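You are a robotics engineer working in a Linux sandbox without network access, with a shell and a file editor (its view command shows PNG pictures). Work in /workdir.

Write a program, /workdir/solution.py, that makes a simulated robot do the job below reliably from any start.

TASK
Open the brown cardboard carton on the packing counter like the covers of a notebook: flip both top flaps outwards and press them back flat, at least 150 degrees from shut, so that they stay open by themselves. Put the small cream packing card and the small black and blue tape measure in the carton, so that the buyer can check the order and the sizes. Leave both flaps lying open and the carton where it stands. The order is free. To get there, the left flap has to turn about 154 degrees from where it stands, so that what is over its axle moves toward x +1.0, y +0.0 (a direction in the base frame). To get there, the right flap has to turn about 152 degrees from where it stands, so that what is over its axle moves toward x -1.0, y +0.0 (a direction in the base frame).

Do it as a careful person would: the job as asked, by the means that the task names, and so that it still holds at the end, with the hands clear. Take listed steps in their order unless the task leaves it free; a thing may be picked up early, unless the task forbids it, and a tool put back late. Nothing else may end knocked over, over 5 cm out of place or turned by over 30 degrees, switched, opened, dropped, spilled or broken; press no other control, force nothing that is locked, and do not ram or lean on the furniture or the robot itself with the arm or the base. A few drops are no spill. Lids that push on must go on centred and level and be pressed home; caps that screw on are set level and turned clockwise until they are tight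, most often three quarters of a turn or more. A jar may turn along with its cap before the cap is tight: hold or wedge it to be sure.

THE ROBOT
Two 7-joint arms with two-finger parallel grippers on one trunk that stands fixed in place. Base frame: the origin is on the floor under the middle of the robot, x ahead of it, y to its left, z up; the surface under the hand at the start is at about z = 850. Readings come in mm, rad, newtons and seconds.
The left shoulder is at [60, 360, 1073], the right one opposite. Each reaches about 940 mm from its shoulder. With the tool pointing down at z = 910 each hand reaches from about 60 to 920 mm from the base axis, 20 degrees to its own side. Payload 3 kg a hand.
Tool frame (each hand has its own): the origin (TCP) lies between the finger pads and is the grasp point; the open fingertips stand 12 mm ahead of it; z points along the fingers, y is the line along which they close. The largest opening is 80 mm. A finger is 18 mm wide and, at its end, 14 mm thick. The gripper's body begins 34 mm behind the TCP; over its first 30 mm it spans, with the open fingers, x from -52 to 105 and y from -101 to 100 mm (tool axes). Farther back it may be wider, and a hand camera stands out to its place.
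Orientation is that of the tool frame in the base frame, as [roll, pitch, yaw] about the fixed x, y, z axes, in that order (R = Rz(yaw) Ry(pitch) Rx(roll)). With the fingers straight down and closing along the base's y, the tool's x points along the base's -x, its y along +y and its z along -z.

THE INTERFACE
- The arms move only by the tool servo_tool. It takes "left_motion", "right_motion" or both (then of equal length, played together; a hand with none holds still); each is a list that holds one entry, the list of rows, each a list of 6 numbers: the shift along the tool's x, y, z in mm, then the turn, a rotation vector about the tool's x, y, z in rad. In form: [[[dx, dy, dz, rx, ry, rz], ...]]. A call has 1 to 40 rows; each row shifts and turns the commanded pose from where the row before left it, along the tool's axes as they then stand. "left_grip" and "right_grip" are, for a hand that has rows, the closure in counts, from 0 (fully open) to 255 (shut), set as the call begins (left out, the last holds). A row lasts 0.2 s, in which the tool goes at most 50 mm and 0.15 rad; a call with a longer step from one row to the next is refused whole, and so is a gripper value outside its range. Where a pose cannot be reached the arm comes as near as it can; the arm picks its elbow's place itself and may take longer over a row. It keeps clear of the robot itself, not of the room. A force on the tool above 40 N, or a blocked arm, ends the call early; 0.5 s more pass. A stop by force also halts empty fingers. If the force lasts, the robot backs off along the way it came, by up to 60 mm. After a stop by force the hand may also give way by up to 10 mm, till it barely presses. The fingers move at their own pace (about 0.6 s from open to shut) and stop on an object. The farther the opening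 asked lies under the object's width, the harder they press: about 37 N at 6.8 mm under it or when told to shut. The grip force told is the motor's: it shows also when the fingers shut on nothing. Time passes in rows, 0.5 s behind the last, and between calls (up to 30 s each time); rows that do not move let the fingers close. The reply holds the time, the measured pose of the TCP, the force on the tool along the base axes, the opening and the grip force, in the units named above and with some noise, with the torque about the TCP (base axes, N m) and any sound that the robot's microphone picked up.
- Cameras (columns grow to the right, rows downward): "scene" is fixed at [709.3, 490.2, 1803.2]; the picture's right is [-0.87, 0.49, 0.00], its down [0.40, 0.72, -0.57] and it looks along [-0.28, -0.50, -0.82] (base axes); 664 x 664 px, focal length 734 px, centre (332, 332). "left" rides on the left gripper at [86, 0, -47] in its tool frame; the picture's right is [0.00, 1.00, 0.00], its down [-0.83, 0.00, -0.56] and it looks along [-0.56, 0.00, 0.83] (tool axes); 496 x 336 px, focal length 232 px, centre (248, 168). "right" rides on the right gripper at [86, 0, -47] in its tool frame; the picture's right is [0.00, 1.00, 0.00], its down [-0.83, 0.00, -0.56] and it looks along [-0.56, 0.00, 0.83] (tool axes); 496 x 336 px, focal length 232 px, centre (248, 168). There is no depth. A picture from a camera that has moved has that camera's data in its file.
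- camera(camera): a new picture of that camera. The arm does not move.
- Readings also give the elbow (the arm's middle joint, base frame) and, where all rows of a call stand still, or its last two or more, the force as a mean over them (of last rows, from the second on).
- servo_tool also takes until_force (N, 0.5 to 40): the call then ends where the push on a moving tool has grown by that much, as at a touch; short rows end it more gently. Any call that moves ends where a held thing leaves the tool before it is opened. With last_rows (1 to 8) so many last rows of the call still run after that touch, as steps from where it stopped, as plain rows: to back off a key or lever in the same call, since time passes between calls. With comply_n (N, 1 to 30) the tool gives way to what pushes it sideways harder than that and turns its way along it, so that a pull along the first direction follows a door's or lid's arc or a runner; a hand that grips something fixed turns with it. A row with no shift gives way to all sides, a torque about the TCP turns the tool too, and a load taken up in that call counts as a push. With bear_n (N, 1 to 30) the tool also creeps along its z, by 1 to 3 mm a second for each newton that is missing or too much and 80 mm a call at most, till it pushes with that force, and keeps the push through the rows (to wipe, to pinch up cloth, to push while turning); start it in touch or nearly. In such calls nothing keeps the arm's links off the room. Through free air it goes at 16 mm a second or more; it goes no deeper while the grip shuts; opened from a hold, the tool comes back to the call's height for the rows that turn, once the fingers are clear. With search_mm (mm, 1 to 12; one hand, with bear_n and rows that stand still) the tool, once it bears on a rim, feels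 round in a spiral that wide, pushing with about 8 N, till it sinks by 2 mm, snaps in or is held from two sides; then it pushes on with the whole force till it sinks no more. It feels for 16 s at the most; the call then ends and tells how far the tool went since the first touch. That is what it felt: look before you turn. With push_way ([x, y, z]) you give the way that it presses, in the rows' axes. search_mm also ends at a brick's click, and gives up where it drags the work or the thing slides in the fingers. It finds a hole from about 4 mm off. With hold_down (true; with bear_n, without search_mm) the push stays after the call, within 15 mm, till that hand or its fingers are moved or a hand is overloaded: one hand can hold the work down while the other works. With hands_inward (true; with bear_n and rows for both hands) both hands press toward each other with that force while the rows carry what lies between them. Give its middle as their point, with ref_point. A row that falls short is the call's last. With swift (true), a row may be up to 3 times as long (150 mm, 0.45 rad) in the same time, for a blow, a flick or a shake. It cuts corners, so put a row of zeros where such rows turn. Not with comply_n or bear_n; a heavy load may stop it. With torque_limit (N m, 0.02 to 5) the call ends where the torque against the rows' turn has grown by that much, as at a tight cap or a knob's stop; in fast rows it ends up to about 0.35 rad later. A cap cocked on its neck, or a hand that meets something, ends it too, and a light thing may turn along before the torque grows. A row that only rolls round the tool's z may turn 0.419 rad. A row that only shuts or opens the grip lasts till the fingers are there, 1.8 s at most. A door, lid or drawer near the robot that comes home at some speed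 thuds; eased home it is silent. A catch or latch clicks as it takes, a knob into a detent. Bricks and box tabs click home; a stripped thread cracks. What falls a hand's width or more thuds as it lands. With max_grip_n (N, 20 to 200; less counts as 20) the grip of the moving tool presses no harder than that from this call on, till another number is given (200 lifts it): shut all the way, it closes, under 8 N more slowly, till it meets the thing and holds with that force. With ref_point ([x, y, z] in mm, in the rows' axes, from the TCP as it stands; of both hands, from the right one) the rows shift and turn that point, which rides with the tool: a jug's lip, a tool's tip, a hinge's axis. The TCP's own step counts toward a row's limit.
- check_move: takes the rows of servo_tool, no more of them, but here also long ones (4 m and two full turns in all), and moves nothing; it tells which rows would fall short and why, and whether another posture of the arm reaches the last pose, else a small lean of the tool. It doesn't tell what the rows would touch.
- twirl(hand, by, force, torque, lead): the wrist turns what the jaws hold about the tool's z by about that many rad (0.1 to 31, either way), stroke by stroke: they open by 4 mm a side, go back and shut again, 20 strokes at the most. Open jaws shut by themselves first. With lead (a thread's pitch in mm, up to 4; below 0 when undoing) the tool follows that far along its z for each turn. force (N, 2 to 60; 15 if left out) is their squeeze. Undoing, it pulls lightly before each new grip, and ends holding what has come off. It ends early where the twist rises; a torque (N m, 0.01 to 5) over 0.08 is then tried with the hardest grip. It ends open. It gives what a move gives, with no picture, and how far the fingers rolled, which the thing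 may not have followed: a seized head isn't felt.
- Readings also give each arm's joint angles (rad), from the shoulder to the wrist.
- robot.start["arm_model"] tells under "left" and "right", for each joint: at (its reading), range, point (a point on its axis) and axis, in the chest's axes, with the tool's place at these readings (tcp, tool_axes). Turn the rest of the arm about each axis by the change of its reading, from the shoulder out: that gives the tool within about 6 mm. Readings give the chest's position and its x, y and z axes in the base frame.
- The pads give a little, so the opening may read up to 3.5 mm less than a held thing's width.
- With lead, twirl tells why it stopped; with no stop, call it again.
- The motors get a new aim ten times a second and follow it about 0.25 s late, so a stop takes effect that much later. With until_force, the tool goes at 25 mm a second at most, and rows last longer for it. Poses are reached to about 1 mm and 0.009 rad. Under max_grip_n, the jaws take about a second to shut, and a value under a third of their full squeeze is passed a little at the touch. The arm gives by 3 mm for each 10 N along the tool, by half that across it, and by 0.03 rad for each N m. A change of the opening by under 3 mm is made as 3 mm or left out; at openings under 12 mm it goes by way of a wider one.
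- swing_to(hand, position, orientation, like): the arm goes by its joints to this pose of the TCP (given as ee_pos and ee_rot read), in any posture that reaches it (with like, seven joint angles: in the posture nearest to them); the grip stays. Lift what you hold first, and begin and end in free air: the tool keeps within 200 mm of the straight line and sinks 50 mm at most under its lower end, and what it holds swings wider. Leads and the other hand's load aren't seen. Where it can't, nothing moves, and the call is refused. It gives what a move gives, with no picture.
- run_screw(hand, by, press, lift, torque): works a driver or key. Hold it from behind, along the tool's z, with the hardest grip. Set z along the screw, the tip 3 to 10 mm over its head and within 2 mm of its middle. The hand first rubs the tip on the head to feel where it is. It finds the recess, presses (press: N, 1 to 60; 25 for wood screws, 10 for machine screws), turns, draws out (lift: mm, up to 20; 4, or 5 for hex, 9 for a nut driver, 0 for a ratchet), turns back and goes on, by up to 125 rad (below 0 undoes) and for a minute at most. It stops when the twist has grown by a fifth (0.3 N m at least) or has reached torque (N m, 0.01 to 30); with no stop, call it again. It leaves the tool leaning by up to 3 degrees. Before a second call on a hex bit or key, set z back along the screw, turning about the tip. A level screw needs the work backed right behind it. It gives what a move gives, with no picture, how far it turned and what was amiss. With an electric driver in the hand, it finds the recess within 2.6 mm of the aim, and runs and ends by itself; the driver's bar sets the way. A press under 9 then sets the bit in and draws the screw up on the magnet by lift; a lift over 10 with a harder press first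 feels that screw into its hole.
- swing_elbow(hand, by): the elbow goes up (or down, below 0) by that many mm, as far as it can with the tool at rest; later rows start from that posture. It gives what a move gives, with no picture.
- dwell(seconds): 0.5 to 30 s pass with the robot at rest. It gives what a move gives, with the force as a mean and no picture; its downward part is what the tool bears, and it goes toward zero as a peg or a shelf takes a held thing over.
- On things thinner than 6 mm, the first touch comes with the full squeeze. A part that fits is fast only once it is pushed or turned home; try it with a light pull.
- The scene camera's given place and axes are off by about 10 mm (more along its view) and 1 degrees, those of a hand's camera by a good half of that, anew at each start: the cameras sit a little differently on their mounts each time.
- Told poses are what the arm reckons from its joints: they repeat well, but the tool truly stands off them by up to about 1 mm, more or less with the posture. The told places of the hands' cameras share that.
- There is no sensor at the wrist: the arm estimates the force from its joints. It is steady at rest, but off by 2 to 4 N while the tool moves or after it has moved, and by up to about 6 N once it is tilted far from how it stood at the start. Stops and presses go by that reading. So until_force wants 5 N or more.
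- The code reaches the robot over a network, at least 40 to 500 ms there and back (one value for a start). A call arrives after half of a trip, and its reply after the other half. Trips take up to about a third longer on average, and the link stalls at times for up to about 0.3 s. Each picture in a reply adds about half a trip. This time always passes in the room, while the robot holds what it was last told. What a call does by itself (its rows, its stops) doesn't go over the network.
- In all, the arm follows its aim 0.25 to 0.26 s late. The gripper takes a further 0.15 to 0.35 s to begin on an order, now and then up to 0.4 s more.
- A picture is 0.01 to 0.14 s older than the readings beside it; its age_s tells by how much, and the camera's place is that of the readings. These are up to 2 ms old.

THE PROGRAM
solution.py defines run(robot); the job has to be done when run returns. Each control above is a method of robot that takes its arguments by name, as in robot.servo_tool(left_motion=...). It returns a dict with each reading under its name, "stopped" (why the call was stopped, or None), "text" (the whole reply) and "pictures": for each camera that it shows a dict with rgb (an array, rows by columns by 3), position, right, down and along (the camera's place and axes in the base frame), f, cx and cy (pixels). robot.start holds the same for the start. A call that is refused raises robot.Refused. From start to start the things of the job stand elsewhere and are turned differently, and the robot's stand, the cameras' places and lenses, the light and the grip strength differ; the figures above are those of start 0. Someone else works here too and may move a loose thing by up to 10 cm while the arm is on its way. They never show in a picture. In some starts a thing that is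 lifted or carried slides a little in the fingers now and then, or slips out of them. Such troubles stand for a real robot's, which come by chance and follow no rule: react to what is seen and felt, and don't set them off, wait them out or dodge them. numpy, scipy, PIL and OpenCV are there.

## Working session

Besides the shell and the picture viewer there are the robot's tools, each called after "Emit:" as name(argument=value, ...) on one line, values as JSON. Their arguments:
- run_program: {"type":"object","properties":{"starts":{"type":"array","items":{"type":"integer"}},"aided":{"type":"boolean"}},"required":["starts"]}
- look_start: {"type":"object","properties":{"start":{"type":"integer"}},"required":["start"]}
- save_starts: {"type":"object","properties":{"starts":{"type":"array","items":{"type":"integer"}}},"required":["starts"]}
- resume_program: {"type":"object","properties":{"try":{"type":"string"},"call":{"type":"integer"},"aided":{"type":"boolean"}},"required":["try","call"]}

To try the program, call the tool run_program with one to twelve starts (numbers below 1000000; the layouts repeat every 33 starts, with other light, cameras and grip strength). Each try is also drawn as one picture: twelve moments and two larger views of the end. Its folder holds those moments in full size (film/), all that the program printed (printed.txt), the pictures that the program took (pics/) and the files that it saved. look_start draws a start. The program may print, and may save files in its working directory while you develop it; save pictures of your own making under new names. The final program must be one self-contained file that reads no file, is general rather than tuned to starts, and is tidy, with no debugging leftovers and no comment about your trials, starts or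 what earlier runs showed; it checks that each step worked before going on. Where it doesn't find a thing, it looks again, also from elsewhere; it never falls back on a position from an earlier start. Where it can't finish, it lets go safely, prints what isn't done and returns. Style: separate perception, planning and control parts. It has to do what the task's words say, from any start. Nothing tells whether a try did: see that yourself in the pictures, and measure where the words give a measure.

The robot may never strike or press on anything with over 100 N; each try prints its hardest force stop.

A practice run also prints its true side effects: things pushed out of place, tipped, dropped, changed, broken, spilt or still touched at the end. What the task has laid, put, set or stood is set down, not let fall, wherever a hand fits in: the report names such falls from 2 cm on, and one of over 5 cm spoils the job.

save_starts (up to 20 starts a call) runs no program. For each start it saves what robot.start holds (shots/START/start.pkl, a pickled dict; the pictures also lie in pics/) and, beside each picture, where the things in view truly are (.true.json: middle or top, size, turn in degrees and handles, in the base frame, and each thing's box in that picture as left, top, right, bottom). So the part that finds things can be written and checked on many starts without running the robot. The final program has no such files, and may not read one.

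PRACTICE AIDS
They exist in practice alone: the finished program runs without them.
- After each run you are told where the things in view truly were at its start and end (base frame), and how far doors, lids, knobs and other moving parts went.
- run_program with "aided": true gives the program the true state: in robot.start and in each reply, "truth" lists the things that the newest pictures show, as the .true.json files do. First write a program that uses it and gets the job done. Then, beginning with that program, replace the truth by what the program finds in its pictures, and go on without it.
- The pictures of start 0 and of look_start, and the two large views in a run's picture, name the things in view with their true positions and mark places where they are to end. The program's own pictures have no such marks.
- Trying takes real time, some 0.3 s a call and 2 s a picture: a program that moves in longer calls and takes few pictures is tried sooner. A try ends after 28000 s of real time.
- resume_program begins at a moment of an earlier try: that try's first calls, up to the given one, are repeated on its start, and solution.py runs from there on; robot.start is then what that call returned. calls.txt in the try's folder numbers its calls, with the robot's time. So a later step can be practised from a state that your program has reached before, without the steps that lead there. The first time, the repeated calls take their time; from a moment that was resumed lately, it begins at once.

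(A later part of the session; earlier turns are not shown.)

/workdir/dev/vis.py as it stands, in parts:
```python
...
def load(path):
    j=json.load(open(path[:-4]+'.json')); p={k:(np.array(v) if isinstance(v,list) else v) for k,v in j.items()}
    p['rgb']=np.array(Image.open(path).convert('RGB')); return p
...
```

```bash
cd /workdir/dev; cat src/30_control.py src/40_job.py; cat debug.py
```

```text
# ======================================================================================
# Control
# ======================================================================================

FAST, SLOW, GENTLE = 40.0, 15.0, 5.0    # mm a row
GUARD = 12.0                            # N; a push that ends a move near things


def rows_along(path, step, angle):
    poses = path[:1] + in_steps(path, step, angle)
    return [[float(value) for value in (*a.local(b.position), *a.turn_to(b))] for a, b in zip(poses, poses[1:])]


def grip_counts(opening):
    return int(round(255 * (1 - opening / WIDE)))


class Arms:
    """The two arms and their cameras."""

    def __init__(self, robot):
        self.robot, self.state = robot, robot.start
        self.lenses = {hand: Lens() for hand in HANDS}
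        chest = np.array(robot.start["chest position"])
        self.shoulders = {hand: chest + robot.start["arm_model"][hand]["point"][0] for hand in HANDS}

    def pose(self, hand):
        return Pose(np.array(self.state[hand + "_ee_pos"], float),
                    Rotation.from_euler("xyz", self.state[hand + "_ee_rot"]).as_matrix())

    def opening(self, hand):
        return float(self.state[hand + "_gripper_width"])

    def view(self, hand, reply):
        return View(reply["pictures"][hand], hand, self.opening(hand), self.lenses[hand])

    def look(self, hand):
        return self.view(hand, self.robot.camera(camera=hand))

    def can_follow(self, hand, path):
        rows = rows_along([self.pose(hand)] + path, 1000.0, 2.0)
        try:
            return "would fall short" not in self.robot.check_move(**{hand + "_motion": [rows]})["text"]
        except self.robot.Refused:
            return False

    def servo(self, **arguments):
        """One call of the servo; gives why it was stopped, or None."""
        try:
            self.state = self.robot.servo_tool(**arguments)
        except self.robot.Refused as refusal:
            raise Setback(f"a move was refused: {refusal}") from refusal
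        if "left the tool" in (self.state["stopped"] or ""):
            raise Lost("it has slipped out of the fingers")
        return self.state["stopped"]

    def feel(self, hand, path, step, opening=None, **options):
        """Follow a path as far as the tool gets; gives why it was stopped, or None."""
        rows = rows_along([self.pose(hand)] + path, step, 0.13)
        if opening is not None:
            options[hand + "_grip"] = grip_counts(opening)
        for first in range(0, len(rows), 40):
            stopped = self.servo(**{hand + "_motion": [rows[first:first + 40]]}, **options)
            if stopped:
                return stopped
        return None

    def move(self, hand, path, step=FAST, opening=None, **options):
        stopped = self.feel(hand, path, step, opening, **options)
        if stopped or self.pose(hand).distance(path[-1]) > 15:
            raise Setback(stopped or f"the {hand} hand fell short")

    def move_both(self, goals):
        """Take both hands, with shut fingers, straight to poses in free air, as near as they get."""
        rows = {hand: rows_along([self.pose(hand), goal], FAST, 0.13)[:40] for hand, goal in goals.items()}
        count = max(len(part) for part in rows.values())
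        self.servo(**{hand + "_motion": [part + [[0.0] * 6] * (count - len(part))] for hand, part in rows.items()},
                   **{hand + "_grip": grip_counts(SHUT) for hand in goals})

    def swing(self, hand, goal):
        try:
            self.state = self.robot.swing_to(hand=hand, position=goal.position.tolist(),
                                             orientation=Rotation.from_matrix(goal.axes).as_euler("xyz").tolist())
        except self.robot.Refused as refusal:
            raise Setback(f"a swing was refused: {refusal}") from refusal

    def grip(self, hand, opening):
        self.servo(**{hand + "_motion": [[[0.0] * 6] * 3], hand + "_grip": grip_counts(opening)})

    def drag(self, hand, start, path, force):
        """From `start`, just above a surface: press down on it, and keep pressing along a path."""
        push = {"bear_n": force, "push_way": (-UP @ start.axes).tolist()}
        stopped = self.servo(**{hand + "_motion": [[[0.0] * 6] * 6]}, **push)
        sunk = (self.pose(hand).position - start.position) * UP
        if stopped or abs(sunk[2]) > 12:
            raise Setback(stopped or "the fingers did not bear on the card")
        self.move(hand, [pose.shifted(sunk) for pose in path], 8.0, **push)

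    def set_down(self, hand, goal):
        """Lower what the hand holds till it touches, which is expected at `goal`, a little below."""
        for _ in range(4):
            before = self.pose(hand).position[2]
            self.feel(hand, [goal.shifted(-6 * UP)], 2.0, until_force=6)
            height = self.pose(hand).position[2]
            if height < goal.position[2] + 2 or height > before - 1.5:
                return


# ======================================================================================
# The job
# ======================================================================================

TRIES = 4           # of a step, before the other steps get their turn; it gets as many again after them
SEARCHES = 12       # rounds of pictures, in all, for things that have got out of sight
SAME_PLACE = 9.0    # mm


class Job:
    def __init__(self, robot):
        self.arms, self.scene, self.tries = Arms(robot), None, Counter()
        self.doubted = []           # places where a look from close by has missed a thing
        self.tape_set_down = False

    def do(self):
        self.survey()
        while steps := [step for step in self.steps_left() if self.tries[step[0]] < 2 * TRIES]:
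            name, action = min(steps, key=lambda step: self.tries[step[0]] // TRIES)
            self.tries[name] += 1
            try:
                action()
            except Setback as setback:
                print(f"{name}: {setback}")
            self.stand_back()
            self.take_stock()
            if self.scene.card and self.scene.card.level == FLOOR: return
            if "carton" in self.scene.unseen:
                raise Setback("the carton is not in sight")

    def steps_left(self):
        """What is still to do, in the order to do it: names and actions."""
        scene, carton = self.scene, self.scene.carton
        tape_out = not (scene.packed("tape") and self.tape_set_down)
        sides = [side for side in (1, -1) if carton.angle(side) < FLAP_OPEN]
        first = [side for side in sides if carton.angle(side) > deg(30)]
        if sides and not first:
            first = list(flaps_before_tape(scene, sides)) if tape_out and scene.known("tape") else sides[:1]
        steps = [(f"open the {'far' if side > 0 else 'near'} flap", partial(self.open_flap, side))
                 for side in first + [side for side in sides if side not in first]]
        if tape_out:
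            steps.insert(len(first), ("put the tape measure in", self.put_tape))
        if not scene.packed("card"):
            on_flap = scene.known("card") and scene.card.level == SHIRTS
            steps.append(("wipe the card in", self.wipe_card) if on_flap else ("put the card in", self.put_card))
        return steps

    # ---- Looking

    def views_from(self, stations):
        views = []
        for goals in stations:
            self.arms.move_both(goals)
            views += [self.arms.look(hand) for hand in goals]
        return views

    def survey(self):
        views = [self.arms.view(hand, self.arms.state) for hand in HANDS] + self.views_from([first_poses()])
        for number in range(3):
            patches = brown_patches(views)
            middle = np.mean([self.arms.pose(hand).position for hand in HANDS], axis=0) + 150 * AHEAD
            views = views[:4] + self.views_from(survey_poses(*(patches[0] if patches else middle)[:2], number))
            self.arms.lenses = calibrate(views)
            counter, carton = find_counter(views), find_carton(views)
            if counter and carton:
                scene = self.scene = Scene(*counter, carton, self.arms.shoulders, {"tape", "card"})
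                self.recognise(views, ("tape", "card"))
                self.search()
                scene.clutter = columns_under(foreign(find_clutter(views, *counter), scene))
                scene.marks = foreign(find_marks([view.without(carton.hulls()) for view in views], *counter), scene)
                return
        raise Setback("the carton and the counter were not found")

    def recognise(self, views, names):
        for name in names:
            if thing := FINDERS[name](views, self.scene, getattr(self.scene, name)):
                setattr(self.scene, name, thing)
                self.scene.unseen.discard(name)

    def search(self):
        """Look from other places, as long as a thing is unseen."""
        scene = self.scene
        for _ in range(3):
            if scene.unseen and self.tries["search"] < SEARCHES:
                self.tries["search"] += 1
                names, number = [name for name in FINDERS if name in scene.unseen], self.tries["search"] % 3
                guesses = [thing.middle for name in names if (thing := getattr(scene, name))]
                stations = [spot_pose(guess, scene.carton.y, number) for guess in guesses]
                self.recognise(self.views_from(stations + survey_poses(scene.carton.x, scene.carton.y, number)), names)

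    def take_stock(self):
        self.scene.unseen.add("carton")
        self.recognise([self.arms.look(hand) for hand in HANDS], FINDERS)
        if self.scene.card and self.scene.card.level == FLOOR: return
        self.search()

    def see(self, hand, name, tolerance=np.inf):
        """What this hand's camera shows of a thing, which has to be within a tolerance of its known place.

        From close by it may be hidden. So where it is missed, but then seen again from afar, that holds.
        """
        known = getattr(self.scene, name)
        seen = FINDERS[name]([self.arms.look(hand)], self.scene, known)
        if seen and np.linalg.norm(seen.middle - known.middle) < tolerance:
            return seen
        if any(np.linalg.norm(place - known.middle) < SAME_PLACE for place in self.doubted):
            return known
        self.doubted.append(known.middle)
        self.scene.unseen.add(name)
        raise Setback(f"the {name} is not where it was")

    # ---- Getting about

    def choose(self, plans, load=None):
        """The best of these plans that the arm can follow, and the way to its start."""
        arms = self.arms
        for plan in ranked(self.scene, plans, {hand: arms.pose(hand) for hand in HANDS})[:30]:
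            opening = plan.opening if load is None else arms.opening(plan.hand)
            for route in routes(self.scene, arms.pose(plan.hand), plan.start, opening, load):
                if arms.can_follow(plan.hand, route + plan.path[1:]):
                    return plan, route
        raise Setback("there is no room for the hand, or no arm reaches")

    def approach(self, name, plans):
        """Go to the start of the best plan and look from there, till what is seen leaves the plan as it is."""
        if name in self.scene.unseen:
            raise Setback(f"the {name} is not in sight")
        plan, route = self.choose(plans())
        for _ in range(4):
            hand = plan.hand
            self.arms.move(hand, route, opening=plan.opening)
            setattr(self.scene, name, self.see(hand, name))
            plan, route = self.choose(plan for plan in plans() if plan.hand == hand)
            if self.arms.pose(hand).distance(plan.start) < 25:
                break
        self.arms.move(hand, route, SLOW, plan.opening)
        return plan

    def carry(self, plans, load):
        """Take a load to above the best of these places that the arm does get to; gives that plan."""
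        plans = list(plans)
        for _ in range(3):
            place, route = self.choose(plans, load)
            try:
                self.arms.move(place.hand, route, 30.0)
                return place
            except Lost:
                raise
            except Setback as setback:
                print(f"carry: {setback}")
                plans = [plan for plan in plans if plan.start.distance(place.start) > 60]
        raise Setback("no place in the carton was reached")

    def stand_back(self):
        """Take both hands up and aside, to where they watch the carton."""
        arms = self.arms
        for hand, goal in watch_poses(self.scene.carton.x, self.scene.carton.y).items():
            for _ in range(3):
                if arms.pose(hand).distance(goal) < 40:
                    break
                try:
                    if arms.pose(hand).position[2] < 1000:
                        self.back_out(hand)
                    ways = routes(self.scene, arms.pose(hand), goal, arms.opening(hand))
                    route = next((way for way in ways if arms.can_follow(hand, way)), None)
                    if route:
                        arms.move(hand, route)
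                    else:
                        arms.move(hand, [arms.pose(hand).shifted(max(0, 1200 - arms.pose(hand).position[2]) * UP)])
                        arms.swing(hand, goal)
                except Setback as setback:
                    print(f"stand back: {setback}")
            if arms.opening(hand) > 5:
                arms.grip(hand, SHUT)

    def back_out(self, hand):
        pose = self.arms.pose(hand)
        clear = pose.shifted(-20 * pose.axes[:, 2])
        self.arms.move(hand, [clear, clear.shifted(60 * UP)], SLOW)

    @contextmanager
    def gripping(self, pick):
        """Shut the fingers; if what follows goes wrong, set their load down where it was taken from."""
        arms, hand, origin = self.arms, pick.hand, self.arms.pose(pick.hand)
        try:
            arms.grip(hand, SHUT)
            yield
        except Lost:
            raise
        except Setback:
            if arms.pose(hand).distance(origin) > 6:
                above = origin.shifted(60 * UP)
                arms.move(hand, next(routes(self.scene, arms.pose(hand), above, WIDE), [above]))
                arms.move(hand, [origin.shifted(20 * UP)], SLOW)
                arms.set_down(hand, origin)
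            arms.grip(hand, pick.opening)
            raise

    # ---- The steps

    def open_flap(self, side):
        plan = self.approach("carton", partial(flap_plans, self.scene, side))
        _, near, dip, hook, swing, flat, away = plan.legs
        arms, hand = self.arms, plan.hand
        arms.move(hand, near)
        arms.move(hand, dip, GENTLE, until_force=GUARD)
        arms.move(hand, hook, GENTLE)
        arms.move(hand, swing, 18.0)
        arms.move(hand, flat, GENTLE)
        self.scene.guess("carton", self.scene.carton.with_angle(side, FLAP_FLAT))
        arms.move(hand, away)

    def put_tape(self):
        scene, arms = self.scene, self.arms
        if max(scene.carton.angle(-1), scene.carton.angle(1)) < deg(120):
            raise Setback("the carton is shut")
        pick = self.approach("tape", partial(tape_picks, scene))
        hand, tape, grasp = pick.hand, scene.tape, pick.legs[1][0]
        arms.move(hand, [grasp], SLOW, until_force=GUARD)
        self.see(hand, "tape", SAME_PLACE)
        scene.guess("tape", tape)
        with self.gripping(pick):
            self.check_tape(hand)
            arms.move(hand, [grasp.shifted(12 * UP), pick.start], SLOW)
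            place = self.carry(tape_places(scene, pick, tape), grasp.local(tape.hull()))
            arms.move(hand, [place.legs[1][0].shifted(20 * UP)], SLOW)
            self.check_tape(hand)
            scene.guess("tape", place.goal)
            arms.set_down(hand, place.legs[1][0])
            self.check_tape(hand)
        arms.grip(hand, pick.opening)
        self.tape_set_down = True
        arms.move(hand, place.legs[2], SLOW)

    def check_tape(self, hand):
        if self.arms.opening(hand) < TAPE_THICKNESS - 10:
            raise Lost("the tape measure is not in the fingers")

    def put_card(self):
        scene, arms = self.scene, self.arms
        if min(scene.carton.angle(-1), scene.carton.angle(1)) < deg(120):
            raise Setback("the carton is not open")
        pick = self.slide_card()
        hand, (card, skew) = pick.hand, pick.goal
        _, under, lift, away = pick.legs
        scene.guess("card", card)
        arms.move(hand, under, 8.0, until_force=GUARD)
        arms.move(hand, lift, GENTLE)
        with self.gripping(pick):
            arms.move(hand, away[:1], SLOW)
            if find_card([arms.look(hand)], scene, card):
                raise Lost("the card still lies on the counter")
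            arms.move(hand, away[1:], 25.0)
            for _ in range(3):
                held = self.inspect_card(hand, skew)
                place = self.carry(card_places(scene, hand, held, np.sign(skew)), held)
                if not arms.feel(hand, place.legs[1], SLOW, until_force=GUARD):
                    break
                arms.move(hand, place.legs[0], SLOW)
        scene.guess("card", place.goal)
        arms.grip(hand, AJAR)
        arms.move(hand, place.legs[2], SLOW)
        arms.look(hand)

    def inspect_card(self, hand, skew):
        """Show the card, which may have slid in the fingers, to the other hand; gives its corners in the tool frame."""
        arms, other, scooped = self.arms, OTHER[hand], scooped_card(skew)
        self.carry(card_shows(self.scene, hand, skew), scooped)
        view, = self.views_from([{other: watch_pose_on(other, self.scene.carton, arms.pose(hand).position)}])
        held = find_held_card(view, arms.pose(hand))
        return scooped if held is None else held

    def wipe_card(self):
        wipe = self.approach("card", partial(card_wipes, self.scene))
        arms, hand = self.arms, wipe.hand
        _, (touch,), slide, away = wipe.legs
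        arms.move(hand, [touch.shifted(15 * UP)], 25.0)
        arms.move(hand, [touch], GENTLE)
        self.scene.guess("card", wipe.goal)
        arms.drag(hand, touch, slide, 6.0)
        arms.move(hand, away, 25.0)

    def slide_card(self):
        """Slide the card till it overhangs the counter's edge; gives the plan to scoop it up, begun."""
        scene, arms = self.scene, self.arms
        if not scene.known("card"):
            raise Setback("the card is not in sight")
        station, _ = self.choose(card_stations(scene))
        hand, goal = station.hand, station.goal[0]
        for _ in range(8):
            card = scene.card
            if -3 < card.x - goal.x < 4 and abs(card.y - goal.y) < 10 and abs(card.yaw) < deg(5):
                pick, route = self.choose(card_scoops(scene, card, [hand]))
                arms.move(hand, route, opening=WIDE)
                self.see(hand, "card", SAME_PLACE)
                return pick
            stroke = self.approach("card", partial(card_strokes, scene, goal, hand))
            _, (touch,), slide, away = stroke.legs
            arms.move(hand, [touch.shifted(15 * UP)], 25.0)
            arms.move(hand, [touch], GENTLE)
            self.see(hand, "card", SAME_PLACE)
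            scene.guess("card", stroke.goal)
            arms.drag(hand, touch, slide, 7.0)
            arms.move(hand, [slide[-1].shifted(6 * UP)] + away, 25.0)
            self.recognise([arms.look(hand)], ["card"])
            if not scene.known("card"):
                break
        raise Setback("the card did not come to the edge")


def run(robot):
    job = Job(robot)
    try:
        job.do()
    except Setback as setback:
        print(f"Stopped: {setback}")
    left = [name for name, _ in job.steps_left()] if job.scene else ["all of the job"]
    print("Not done: " + ", ".join(left) if left else "Done.")


# ---- dev only
import time as _time, os as _os
np.set_printoptions(precision=1, suppress=True, linewidth=200)
_LOG=open('log.txt','w'); _TR={}; _N=Counter()
def _log(*a): print(*a,file=_LOG,flush=True)
class _Robot:
    def __init__(s,r): s.r=r; s.start=r.start; s.Refused=r.Refused; s.note(r.start); s.t=0
    def note(s,rep):
        t=rep.get('truth')
        if t:
            for x in (t.get('things',t) if isinstance(t,dict) else t): _TR[x['name']]=x
    def __getattr__(s,name):
        def call(**k):
            _N['all']+=1; rep=getattr(s.r,name)(**k); s.note(rep); _N[name]+=1
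            if name=='check_move':
                if 'fall short' in rep['text']: _log('      check',rep['text'].split('(',1)[-1][:90].replace('\n',' '))
            elif name!='camera':
                hs=[h for h in HANDS if h+'_motion' in k or k.get('hand')==h]
                if len(hs)==1:
                    h=hs[0]; _log('      #%d %5.1f %s'%(_N['all'],rep['time'],h[0]),len(k.get(h+'_motion',[[]])[0]),np.array(rep[h+'_ee_pos']),'F',rep[h+'_ft_force'],'w',rep[h+'_gripper_width'],'q',np.array(rep[h+'_joint angles']),'ez',rep[h+'_elbow'][2],(rep['stopped'] or '')[:110],*[x for x in rep if 'sound' in x and rep[x]])
            return rep
        return call
def _T(k):
    r=[t for n,t in _TR.items() if k in n]; return r[0] if r else None
import pickle as _pk, dataclasses as _dc
_REC=[]
_view=Arms.view
def _v(self,hand,reply):
    v=_view(self,hand,reply); v.tag=(_N['camera'],hand,self.opening(hand)); v.arms=self; return v
Arms.view=_v
def _plain(x):
    if _dc.is_dataclass(x): return (type(x).__name__,{f.name:_plain(getattr(x,f.name)) for f in _dc.fields(x)})
    return x
def _rec(name,views,a,r):
    _REC.append(dict(fn=name,views=[v.tag+tuple(v.arms.lenses[v.hand]) for v in views],args=[_plain(x) for x in a],res=_plain(r),truth=copy.deepcopy(_TR)))
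def _wrap(name):
    f=globals()[name]
    def g(views,*a):
        t0=_time.time(); r=f(views,*a); s=''; _rec(name,views,a,r)
        if r and name=='find_carton':
            s=np.array([r.x,r.y,*np.degrees([r.yaw,r.plus_angle,r.minus_angle])]); t=_T('carton')
            if t: s=f"{s} err {np.array([r.x-t['centre'][0],r.y-t['centre'][1],np.degrees(folded(r.yaw-deg(t['yaw'])))])} true {_T('left flap')['now']} {_T('right flap')['now']}"
        elif r:
            t=_T('packing card' if name=='find_card' else 'tape measure'); s=f"{r.middle} {np.degrees(r.yaw):.0f} {getattr(r,'upright','')}"
            if t: s+=f" err {np.array([*(r.middle-t['centre']),np.degrees(folded(r.yaw-deg(t['yaw']+90*(name=='find_card'))))])}"
        _log('   ','[%d]'%(len(_REC)-1),name,len(views),s or None,'%.1fs'%(_time.time()-t0)); return r
    globals()[name]=g
for _n in ('find_carton','find_card','find_tape'): _wrap(_n)
FINDERS.update(tape=find_tape,card=find_card)
_fh=find_held_card
def find_held_card(view,pose):
    r=_fh(view,pose); held=scooped_card(1); k=_T('packing card')
    _REC.append(dict(fn='find_held_card',views=[view.tag+tuple(view.arms.lenses[view.hand])],args=[tuple(pose),held],res=r,truth=copy.deepcopy(_TR)))
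    f=lambda h:(pose.placed(h).mean(0),np.round(pose.placed(h)[:,2].min(),1))
    _log('    [%d] held'%(len(_REC)-1),'seen',*(f(r) if r is not None else [None]),'true',k and (k['centre'],k['foot_top_z'][0])); return r
_choose=Job.choose
def _c(self,plans,load=None):
    t0=_time.time(); p,r=_choose(self,plans,load); _log('    plan',p.hand,p.start.position,'z',np.round(p.start.axes[:,2],2).tolist(),'cost %.0f room %.0f open %.0f'%(p.cost,p.room,p.opening),'%.1fs'%(_time.time()-t0)); return p,r
Job.choose=_c
for _n in ('open_flap','put_tape','put_card','wipe_card','take_stock'):
    def _mk(n,f):
        def g(self,*a):
            _log(n,*a)
            try: return f(self,*a)
            except Setback as e: _log('  SETBACK',e); raise
        return g
    setattr(Job,_n,_mk(_n,getattr(Job,_n)))
_grip=Arms.grip
def _g(self,hand,opening):
    def show(tag):
        rep=self.robot.r.camera(camera='scene'); self.robot.note(rep); _N['camera']+=1; k=_T('packing card'); _log('    card',tag,k['centre'],k['tilt'],k['foot_top_z'])
    card=opening==AJAR and _TR and self.opening(hand)<5
    if card: show('before')
    _grip(self,hand,opening)
    if card: show('after')
Arms.grip=_g
_mv=Arms.move
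def _m(self,hand,path,step=FAST,*a,**k):
    if _TR and len(path)==1 and step==SLOW and 8<self.opening(hand)<16:
        for p in path:
            _mv(self,hand,[p],step,*a,**k); rep=self.robot.r.camera(camera='scene'); self.robot.note(rep); _N['camera']+=1; c=_T('packing card'); _log('    card out',c['centre'],c['tilt'],c['foot_top_z'])
    else: _mv(self,hand,path,step,*a,**k)
Arms.move=_m
_run=run
def run(robot):
    t0=_time.time()
    try: _run(_Robot(robot))
    finally: _pk.dump(_REC,open('rec.pkl','wb'))
    _log('END',dict(_N),'%.0fs'%(_time.time()-t0))
```

```bash
cd /workdir; ls runs | tail -8; ls runs/045_start27 runs/045_start27/pics | head -90; cat runs/045_start27/log.txt | cut -c1-220 | head -90; cat dev/rp.py dev/t13.py dev/t5.py dev/t20.py
```

```text
043_start16
043_start22
043_start25
044_start16
045_start12
045_start26
045_start27
045_start28
runs/045_start27:
calls.txt
film
film.png
log.txt
pics
printed.txt
rec.pkl
solution.py

runs/045_start27/pics:
000_left.json
000_left.png
000_right.json
000_right.png
000_scene.json
000_scene.png
002_left.json
002_left.png
003_right.json
003_right.png
006_left.json
006_left.png
007_right.json
007_right.png
009_left.json
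009_left.png
010_right.json
010_right.png
013_left.json
013_left.png
014_right.json
014_right.png
017_left.json
017_left.png
018_right.json
018_right.png
023_right.json
023_right.png
036_left.json
036_left.png
037_right.json
037_right.png
041_right.json
041_right.png
055_left.json
055_left.png
056_right.json
056_right.png
060_right.json
060_right.png
074_left.json
074_left.png
075_right.json
075_right.png
078_left.json
078_left.png
083_left.json
083_left.png
098_left.json
098_left.png
099_right.json
099_right.png
104_right.json
104_right.png
109_right.json
109_right.png
114_right.json
114_right.png
117_right.json
117_right.png
122_right.json
122_right.png
127_right.json
127_right.png
130_right.json
130_right.png
136_right.json
136_right.png
142_left.json
142_left.png
147_scene.json
147_scene.png
149_scene.json
149_scene.png
151_scene.json
151_scene.png
152_right.json
152_right.png
158_left.json
    [0] find_carton 12 [654.9 -43.1  -8.4  10.1  14.1] err [ 0.9 -0.1 -0.4] true 10.8 12.9 4.2s
    [1] find_tape 12 [563.8 255.6 883.5] 112 True err [ 0.8 -0.4  0.5 -2.5] 23.2s
    [2] find_card 12 [ 460.5 -420.3  850.5] -0  err [ 0.5 -0.3  0.5 -0.2] 4.6s
open_flap 1
    plan right [ 638.6  -40.6 1082.3] z [0.49, -0.07, -0.87] cost 51 room 33 open 0 19.0s
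      #17  53.8 r 22 [ 636.4  -40.1 1081.5] F [0.4, 0.7, 0.2] w 0.0 q [ 0.5  0.2  0.   2.  -0.5  0.7 -2.1] ez 1372.2 
    [3] find_carton 1 [655.2 -42.5  -8.3  10.1  14.1] err [ 1.2  0.5 -0.3] true 10.8 12.9 0.2s
    plan right [ 638.9  -40.1 1082.3] z [0.49, -0.07, -0.87] cost 51 room 33 open 0 0.9s
      #20  56.0 r 1 [ 639.2  -40.3 1083.2] F [0.0, 1.2, 0.7] w 0.0 q [ 0.5  0.2  0.   2.  -0.6  0.7 -2.1] ez 1370.9 
      #21  57.5 r 3 [640.  -39.6 994.1] F [1.4, -0.2, 0.8] w 0.0 q [ 0.5  0.3  0.1  1.9 -0.4  0.7 -2.2] ez 1349.0 
      #22  59.8 r 7 [640.  -40.6 959.8] F [-0.7, 1.0, 1.0] w 0.0 q [ 0.5  0.4  0.   2.  -0.4  0.6 -2.1] ez 1340.0 
      #23  61.3 r 3 [654.3 -41.7 959.5] F [-3.5, -0.3, -0.5] w 0.0 q [ 0.5  0.4  0.   1.9 -0.4  0.6 -2.2] ez 1334.2 
      #24  66.3 r 20 [819.7 -66.7 994.5] F [0.2, 1.3, 2.1] w 0.0 q [ 0.5  0.7 -0.1  1.5 -0.8  0.4 -1.9] ez 1265.1 stopped in row 20 (right hand): the force on the tool passed its limit at 40 N (the readings are from afte
  SETBACK stopped in row 20 (right hand): the force on the tool passed its limit at 40 N (the readings are from after the stop); the commanded pose is now the measured one
      #25  68.5 r 7 [ 805.2  -64.5 1068.7] F [1.6, 1.0, 0.1] w 0.0 q [ 0.5  0.6 -0.1  1.5 -0.8  0.5 -2. ] ez 1299.2 
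      #27  74.4 r 22 [ 530.2 -340.  1297.8] F [0.4, 1.0, 0.3] w 0.0 q [ 0.3 -0.3 -0.2  1.8 -0.   1.6 -0.9] ez 1398.9 
take_stock
    [4] find_carton 2 [659.2 -43.8  -7.8 141.1   1.3] err [1.2 0.2 0.2] true 142.3 -0.0 0.2s
    [5] find_tape 2 [565.  256.1 883.5] 113 True err [ 2.   0.1  0.5 -0.7] 1.1s
    [6] find_card 2 [ 460.6 -420.3  850.5] -0  err [ 0.6 -0.3  0.5 -0.2] 0.1s
open_flap 1
    plan right [ 815.8 -136.  1176.4] z [0.5, -0.07, -0.87] cost 79 room 38 open 0 1.0s
      #31  82.1 r 22 [ 814.4 -135.5 1173.9] F [0.4, 0.7, 0.6] w 0.0 q [ 0.4  0.5 -0.1  1.3 -0.2  0.9 -2.6] ez 1311.0 
    [7] find_carton 1 [660.3 -44.7  -7.9 141.1   1.3] err [ 2.3 -0.7  0.1] true 142.3 -0.0 0.3s
    plan right [ 816.8 -137.  1176.4] z [0.5, -0.07, -0.87] cost 79 room 37 open 0 0.9s
      #34  84.1 r 1 [ 817.3 -137.3 1176.8] F [-0.2, 1.9, 0.4] w 0.0 q [ 0.4  0.5 -0.1  1.3 -0.2  0.9 -2.6] ez 1309.1 
      #35  85.8 r 3 [ 818.8 -136.9 1089.2] F [1.3, 0.1, 0.3] w 0.0 q [ 0.3  0.6 -0.   1.2 -0.2  1.  -2.6] ez 1282.1 
      #36  88.2 r 8 [ 816.8 -137.2 1053. ] F [1.3, 1.7, 1.2] w 0.0 q [ 0.3  0.6 -0.   1.3 -0.2  0.9 -2.6] ez 1279.1 
      #37  90.8 r 9 [ 797.1 -134.  1019. ] F [1.3, 0.8, 1.3] w 0.0 q [ 0.3  0.6 -0.   1.5 -0.2  0.8 -2.6] ez 1288.9 
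      #38  92.9 r 6 [ 814.2 -134.   988.6] F [-3.0, 2.9, 10.1] w 0.4 q [ 0.6  0.6 -0.3  1.7 -0.5  0.3 -2.2] ez 1283.0 
      #39  94.7 r 5 [ 829.  -139.1  970.6] F [-1.3, 1.5, 5.5] w 0.4 q [ 0.6  0.7 -0.4  1.6 -0.5  0.2 -2.1] ez 1263.9 
      #40  96.2 r 3 [ 827.8 -140.1 1058.8] F [1.6, 0.5, 0.3] w 0.0 q [ 0.6  0.6 -0.3  1.6 -0.5  0.3 -2.2] ez 1299.1 
      #42 101.9 r 22 [ 529.2 -342.9 1296.8] F [0.4, -0.3, 0.4] w 0.0 q [ 0.7 -0.3 -0.5  1.8 -0.1  1.6 -0.8] ez 1395.9 
take_stock
    [8] find_carton 2 [648.4 -87.9   6.  167.3   1. ] err [ 1.4  0.1 -0. ] true 167.7 -0.0 4.1s
    [9] find_tape 2 [564.7 256.3 883.5] 113 True err [ 1.7  0.3  0.5 -1.1] 0.3s
    [10] find_card 2 [ 460.5 -420.2  850.5] -0  err [ 0.5 -0.2  0.5 -0.4] 0.0s
open_flap -1
    plan right [ 673.9 -155.6 1066. ] z [-0.5, -0.05, -0.87] cost 51 room 40 open 0 3.7s
      #46 112.1 r 14 [ 673.9 -154.3 1065.2] F [-0.7, -0.7, 0.1] w 0.0 q [ 0.5  0.8 -0.4  0.8  0.3  2.   0.1] ez 1232.0 
    [11] find_carton 1 [647.5 -87.8   5.6 167.3   1. ] err [ 0.5  0.2 -0.4] true 167.7 -0.0 0.0s
    plan right [ 672.5 -155.7 1066. ] z [-0.5, -0.05, -0.87] cost 51 room 40 open 0 0.6s
      #49 114.2 r 1 [ 672.6 -156.5 1066.8] F [-0.6, 0.8, -0.4] w 0.0 q [ 0.5  0.8 -0.4  0.9  0.3  2.   0.1] ez 1236.0 
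      #50 115.7 r 3 [ 671.2 -155.3  979.3] F [-0.3, -0.1, -0.7] w 0.0 q [ 0.7  0.7 -0.5  1.4  0.3  1.5  0. ] ez 1279.0 
      #51 118.2 r 8 [ 670.7 -156.2  943.2] F [-0.6, -2.4, 2.0] w 0.0 q [ 0.7  0.7 -0.5  1.4  0.3  1.5  0. ] ez 1270.9 
      #52 119.6 r 3 [ 657.7 -157.1  943.2] F [2.2, -0.6, 1.5] w 0.0 q [ 0.7  0.6 -0.5  1.5  0.3  1.4  0. ] ez 1282.1 
      #53 124.8 r 21 [ 481.  -174.7  981.5] F [-0.5, -1.0, 0.3] w 0.0 q [ 0.7  0.4 -0.4  1.9  0.3  1.7  0.1] ez 1342.8 
      #54 126.2 r 3 [ 476.8 -175.4  971.9] F [-1.3, -0.3, 0.3] w 0.0 q [ 0.7  0.4 -0.4  1.9  0.3  1.7  0.1] ez 1344.0 
      #55 127.9 r 3 [ 476.6 -174.3 1063.1] F [-0.8, -0.6, -1.1] w 0.0 q [ 0.7  0.2 -0.4  1.8  0.2  1.9  0.1] ez 1361.0 
      #57 131.9 r 14 [ 528.5 -385.3 1296.4] F [0.2, 0.9, -1.7] w 0.0 q [ 0.7 -0.3 -0.6  1.8 -0.1  1.6 -0.9] ez 1393.7 
take_stock
    [12] find_carton 2 [642.6 -88.2   4.9 167.3 166.4] err [ 0.6 -0.2 -0.1] true 168.2 165.7 0.2s
    [13] find_tape 2 [564.6 256.2 883.5] 112 True err [ 1.6  0.2  0.5 -1.6] 0.5s
    [14] find_card 2 [ 461.4 -420.6  850.5] 1  err [ 1.4 -0.6  0.5  0.7] 0.5s
put_tape
    plan left [564.6 256.2 971. ] z [-0.0, 0.0, -1.0] cost 110 room 40 open 54 1.6s
      #61 138.8 l 14 [564.6 256.3 970.9] F [-0.5, 1.3, -1.7] w 54.0 q [ 0.1  0.   0.1  2.3 -0.   0.8 -1. ] ez 1385.9 
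    [15] find_tape 1 [563.3 256.1 883.5] 113 True err [ 0.3  0.1  0.5 -0.8] 0.1s
    plan left [563.3 256.1 971. ] z [-0.0, 0.0, -1.0] cost 110 room 40 open 54 0.7s
      #64 141.1 l 1 [563.4 256.  971.2] F [-1.1, -0.3, -0.4] w 54.0 q [ 0.1  0.   0.1  2.3 -0.   0.8 -1. ] ez 1386.1 
      #65 144.9 l 6 [563.3 255.8 896. ] F [-0.6, -1.2, 1.1] w 54.0 q [ 0.1  0.2  0.1  2.3 -0.   0.6 -0.9] ez 1369.2 
    [16] find_tape 1 [567.7 259.4 883.5] 124 True err [4.7 3.4 0.5 9.5] 0.4s
      #67 147.8 l 3 [563.4 255.7 896.1] F [-0.6, -1.2, 0.8] w 31.9 q [ 0.1  0.2  0.1  2.4 -0.   0.6 -0.9] ez 1369.2 
      #68 149.9 l 6 [563.1 257.1 971.5] F [1.2, -0.4, -4.2] w 31.9 q [ 0.1  0.   0.1  2.3  0.   0.8 -1. ] ez 1386.0 
    plan left [ 577.8   10.6 1020. ] z [0.0, 0.0, -1.0] cost 78 room 40 open 54 0.5s
      #70 154.2 l 15 [ 577.1   10.  1019.4] F [-2.4, -0.2, -2.1] w 31.9 q [ 0.4  0.3  0.2  1.8 -0.1  1.   0.7] ez 1355.1 
      #71 155.5 l 2 [577.9  10.3 994.5] F [-0.7, 0.1, -4.0] w 31.9 q [ 0.4  0.3  0.2  1.9 -0.1  1.   0.7] ez 1349.0 
      #72 158.9 l 13 [577.8  10.7 974.4] F [-0.8, -2.1, -2.0] w 31.9 q [ 0.4  0.3  0.2  1.9 -0.1  0.9  0.7] ez 1344.9 stopped in row 13 (left hand): the force on the tool changed by as much as was asked; the commanded po
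      #73 160.8 l 3 [578.4  10.5 973.4] F [-0.8, -2.1, -0.9] w 54.0 q [ 0.4  0.3  0.2  1.9 -0.1  0.9  0.7] ez 1343.9 
      #74 162.7 l 5 [ 577.3   10.4 1044.6] F [-0.3, 0.8, 0.0] w 54.0 q [ 0.4  0.3  0.2  1.8 -0.1  1.1  0.7] ez 1358.0 
      #76 166.6 l 14 [ 528.8  209.7 1296.2] F [0.7, -0.3, -1.3] w 54.0 q [ 0.2 -0.2  0.   1.7  0.1  1.6 -0.7] ez 1399.0 
      #77 168.5 l 3 [ 528.9  209.4 1296.2] F [0.9, 0.0, -1.5] w 0.0 q [ 0.2 -0.2  0.   1.7  0.1  1.6 -0.7] ez 1399.0 
take_stock
    [17] find_carton 2 [642.7 -88.2   4.9 167.5 166.7] err [ 0.7 -0.2 -0.1] true 168.3 165.8 0.2s
    [18] find_tape 2 [578.   12.8 962.5] 188 True err [0.  1.8 0.5 2.8] 0.2s
    [19] find_card 2 [ 460.9 -420.9  850.5] 0  err [ 0.9 -0.9  0.5  0.2] 0.1s
put_card
    plan right [ 314.1 -530.9  939.4] z [0.63, 0.64, -0.44] cost 38 room 13 open 80 4.1s
    plan right [ 483.1 -420.9  969.4] z [-0.5, -0.0, -0.87] cost 0 room 18 open 80 0.8s
      #82 177.8 r 14 [ 482.2 -421.   969.2] F [-1.1, 0.0, 0.0] w 79.4 q [ 0.5  0.1 -0.6  2.2 -0.   1.4 -0.1] ez 1380.0 
    [20] find_card 1 [ 460.7 -420.   850.5] 0  err [0.7 0.  0.5 0.1] 0.0s
    plan right [ 482.9 -419.9  969.4] z [-0.5, -0.0, -0.87] cost 0 room 18 open 80 1.3s
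      #85 180.3 r 1 [ 483.2 -419.7  968.9] F [-0.8, -0.5, -0.1] w 79.4 q [ 0.5  0.1 -0.6  2.2 -0.   1.4 -0.1] ez 1380.1 
      #86 181.9 r 4 [ 483.4 -419.5  885. ] F [0.8, -1.0, 1.6] w 79.4 q [ 0.5  0.3 -0.6  2.2  0.1  1.2 -0.2] ez 1356.0 
      #87 183.6 r 4 [ 483.2 -419.6  869.9] F [-0.5, -0.1, 1.1] w 79.4 q [ 0.5  0.3 -0.6  2.3  0.1  1.1 -0.2] ez 1351.0 
    [21] find_card 1 [ 460.7 -420.1  850.5] 0  err [ 0.7 -0.1  0.5  0.1] 0.0s
      #89 186.2 r 6 [ 483.1 -419.9  865.5] F [-1.9, -0.7, 7.5] w 79.4 q [ 0.5  0.3 -0.6  2.3  0.1  1.1 -0.2] ez 1348.9 
      #90 190.2 r 16 [ 376.6 -474.1  865.5] F [2.8, 1.6, 7.4] w 79.4 q [ 0.5  0.1 -0.7  2.6 -0.1  1.  -0.2] ez 1384.1 
      #91 192.1 r 5 [ 374.4 -475.5  968. ] F [-0.5, -1.8, -0.7] w 79.4 q [ 0.4 -0.2 -0.7  2.5 -0.3  1.3 -0.1] ez 1395.0 
    [22] find_card 1 [ 363.9 -469.5  850.5] -1  err [ 0.9  0.5  0.5 -0.1] 0.1s
import glob,time,sys,pickle,os
os.chdir('/workdir/dev')
exec(''.join(open(f).read() for f in sorted(glob.glob('src/[012]*.py'))))
import vis
np.set_printoptions(precision=1,suppress=True,linewidth=200)
def T(tr,k):
    r=[t for n,t in tr.items() if k in n]; return r[0] if r else None
def unplain(x):
    if isinstance(x,tuple) and len(x)==2 and isinstance(x[0],str) and x[0]=='Scene': x[1].setdefault('shoulders',None); x[1].setdefault('unseen',set())
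    if isinstance(x,tuple) and len(x)==2 and isinstance(x[1],dict): return globals()[x[0]](**{k:unplain(v) for k,v in x[1].items()})
    return x
def rundir(n): return n if os.path.isdir(n) else '../runs/'+n
def recs(d): return pickle.load(open(rundir(d)+'/rec.pkl','rb'))
def picfile(d,n,h):
    fs=sorted(glob.glob(rundir(d)+'/pics/*.png')); return f'{rundir(d)}/pics/000_{h}.png' if n==0 else [f for f in fs if '/000_' not in f][n-1]
def getviews(d,r): return [View(vis.load(picfile(d,f,h)),h,o,Lens(m,t)) for f,h,o,m,t in r['views']]
def get(d,i):
    r=recs(d)[i]; return getviews(d,r),[unplain(a) for a in r['args']],r
def draw(v,hulls,col=(0,255,0),im=None,s=2):
    if im is None: im=cv2.resize(np.clip(v.rgb,0,255).astype(np.uint8),None,fx=s,fy=s)
    for h in hulls:
        p=((v.project(h)+.5)*s-.5); cv2.polylines(im,[cv2.convexHull(np.clip(p,-1e4,1e4).astype(np.int32))],True,col,1)
    return im
__name__='x'; exec(open('/workdir/dev/t5.py').read())
import re
def final_scene(d):
    f=f'/tmp/sc_{d}.pkl'
    if os.path.exists(f): return unplain(pickle.load(open(f,'rb')))
    sc=scene_of(d); R=recs(d)
    i=[k for k,r in enumerate(R) if r['fn']=='find_card' and len(r['views'])==1][0]
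    last=lambda fn: unplain([r for r in R[:i] if r['fn']==fn and r['res']][-1]['res'])
    sc.carton,sc.tape,sc.card=last('find_carton'),last('find_tape'),last('find_card')
    import dataclasses as dc
    pl=lambda x:(type(x).__name__,{f.name:pl(getattr(x,f.name)) for f in dc.fields(x)}) if dc.is_dataclass(x) else x
    pickle.dump(pl(sc),open(f,'wb')); return sc
RUNS=sorted({int(d.split('start')[1])%33:os.path.basename(d) for d in sorted(glob.glob('../runs/024_*')+glob.glob('../runs/039_*'))}.items())
# offline planning on recorded surveys
exec(open('/workdir/dev/rp.py').read())
SH={'left':np.array([60,360,1073.]),'right':np.array([60,-360,1073.])}
def scene_of(d):
    R=recs(d); i=[k for k,r in enumerate(R) if r['fn']=='find_card'][0]
    vs,a,r=get(d,i); s0=a[0]; sc=Scene(s0.edge,s0.wall,s0.carton,SH,set()); sc.tape=unplain(R[i-1]['res']); sc.card=unplain(r['res'])
    sc.clutter=columns_under(foreign(find_clutter(vs,sc.edge,sc.wall),sc)); sc.marks=foreign(find_marks([v.without(sc.carton.hulls()) for v in vs],sc.edge,sc.wall),sc)
    return sc
if __name__=='__main__':
  for d in sys.argv[1:]:
    sc=scene_of(d)
    t=time.time(); print(d,'hinders',[round(hinders_tape(sc,s)) for s in (1,-1)],'flaps',[round(best_price(sc,flap_plans(sc,s))) for s in (1,-1)],'%.1f'%(time.time()-t))
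    sc.carton=sc.carton.with_angle(1,FLAP_FLAT).with_angle(-1,FLAP_FLAT); t=time.time()
    ps=sorted((p for p in card_stations(sc) if p.room>0),key=lambda p:price(sc,p))
    for p in ps[:1]: print('   ',p.hand,'shift %.0f skew %.0f price %.0f room %.0f track %d %.0f reach %.0f'%(p.goal[0].y-sc.card.y,np.degrees(p.goal[1]),price(sc,p),p.room,len(card_track(sc,p.goal[0])[0]),card_track(sc,p.goal[0])[1],min(wrist_distance(q,SH[p.hand]) for q in p.path)),'%.1fs'%(time.time()-t))
exec(open('/workdir/dev/t13.py').read())
for s,d in RUNS+[(s,f'042_start{s}') for s in (16,18,20,21,22,24)]:
    sc=final_scene(d); out=f'{s:2d} {sc.carton.x:.0f} {sc.carton.y:4.0f} {np.degrees(sc.carton.yaw):3.0f}'; t0=time.time()
    for sk in (40,-30,-46):
        ps=sorted((p for p in card_places(sc,'right',scooped_card(deg(sk)),np.sign(sk)) if p.room>0),key=lambda p:price(sc,p))
        p=ps[0]; dn=p.legs[1][0]
        out+=' | %4.0f r%2.0f z%3.0f %4.0f %4.0f %s w%.0f'%(p.cost,p.room,dn.position[2],*sc.carton.local(p.goal.middle),'in ' if (dn.axes[:,2]@sc.carton.along)*sc.carton.local(p.goal.middle)[1]<0 else 'out',max(wrist_distance(q,SH['right']) for q in p.path))
    print(out,'%.1f'%(time.time()-t0))
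```

View /workdir/runs/045_start27/film.png

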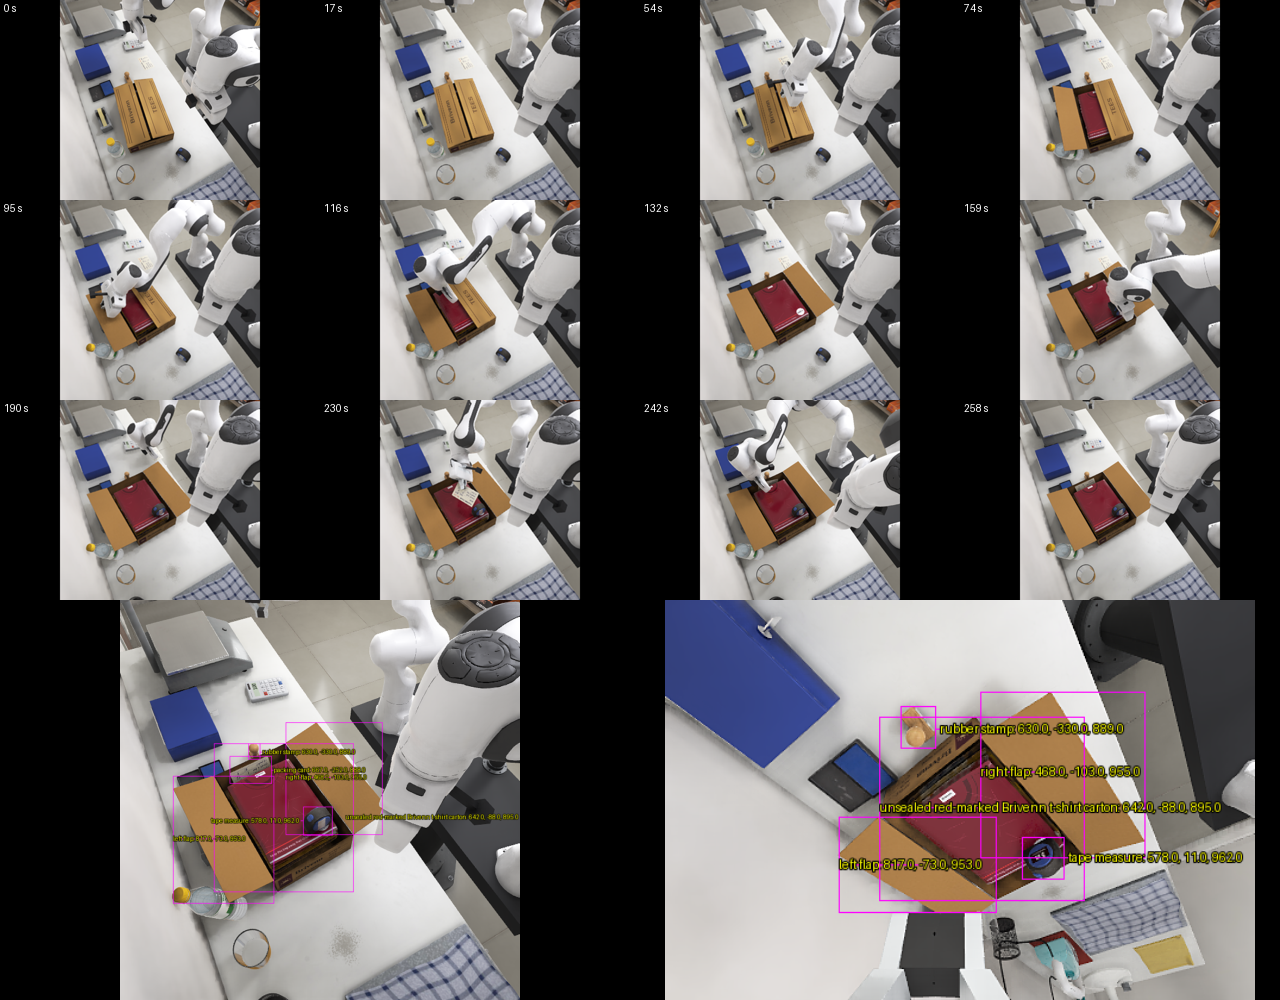

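```bash
cd /workdir; ls runs/045_start27/film; sed -n 18,45p runs/045_start27/calls.txt | cut -c1-250; python3 - <<E
import json,glob
for f in glob.glob('shots/27/pics/*scene*.true.json'):
    d=json.load(open(f)); 
    for t in (d.get('things',d) if isinstance(d,dict) else d): print({k:v for k,v in t.items() if k in('name','centre','size','yaw')})
E
```

```text
00_0s.png
01_17s.png
02_54s.png
03_74s.png
04_95s.png
05_116s.png
06_132s.png
07_159s.png
08_190s.png
09_230s.png
10_242s.png
11_258s.png
18 54.1 s camera
19 54.9 s check_move
20 56.0 s servo_tool
21 57.5 s servo_tool
22 59.8 s servo_tool
23 61.3 s servo_tool
24 66.3 s servo_tool
25 68.5 s servo_tool
26 69.0 s check_move
27 74.4 s servo_tool
28 74.7 s camera
29 75.3 s camera
30 76.8 s check_move
31 82.1 s servo_tool
32 82.4 s camera
33 83.1 s check_move
34 84.1 s servo_tool
35 85.8 s servo_tool
36 88.2 s servo_tool
37 90.8 s servo_tool
38 92.9 s servo_tool
39 94.7 s servo_tool
40 96.2 s servo_tool
41 96.6 s check_move
42 101.9 s servo_tool
43 102.3 s camera
44 102.9 s camera
45 108.5 s check_move
{'name': 'left flap', 'centre': [715.0, -52.0, 952.0]}
{'name': 'right flap', 'centre': [592.0, -34.0, 954.0]}
{'name': 'packing card', 'centre': [460.0, -420.0, 850.0], 'size': [127.0, 76.0, 1.0], 'yaw': -90.0}
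{'name': 'unsealed red-marked Brivenn t-shirt carton', 'centre': [654.0, -43.0, 895.0], 'size': [237.0, 370.0, 89.0], 'yaw': 172.0}
{'name': 'tape measure', 'centre': [563.0, 256.0, 883.0], 'size': [72.0, 32.0, 67.0], 'yaw': -66.0}
{'name': 'rubber stamp', 'centre': [630.0, -330.0, 889.0], 'size': [62.0, 32.0, 78.0], 'yaw': -90.0}
{'name': 'lid', 'centre': [850.0, 100.0, 1060.0], 'size': [32.0, 32.0, 13.0], 'yaw': -90.0}
{'name': 'bagged t-shirt', 'centre': [652.0, -45.0, 917.0]}
{'name': 'bagged t-shirt', 'centre': [653.0, -42.0, 892.0]}
{'name': 'ink pad', 'centre': [810.0, -320.0, 858.0], 'size': [110.0, 144.0, 16.0], 'yaw': -90.0}
{'name': 'bagged t-shirt', 'centre': [655.0, -40.0, 867.0]}
{'name': 'cash box key', 'centre': [706.0, -559.0, 886.0]}
{'name': 'water bottle', 'centre': [850.0, 100.0, 956.0], 'size': [64.0, 64.0, 213.0], 'yaw': -90.0}
```

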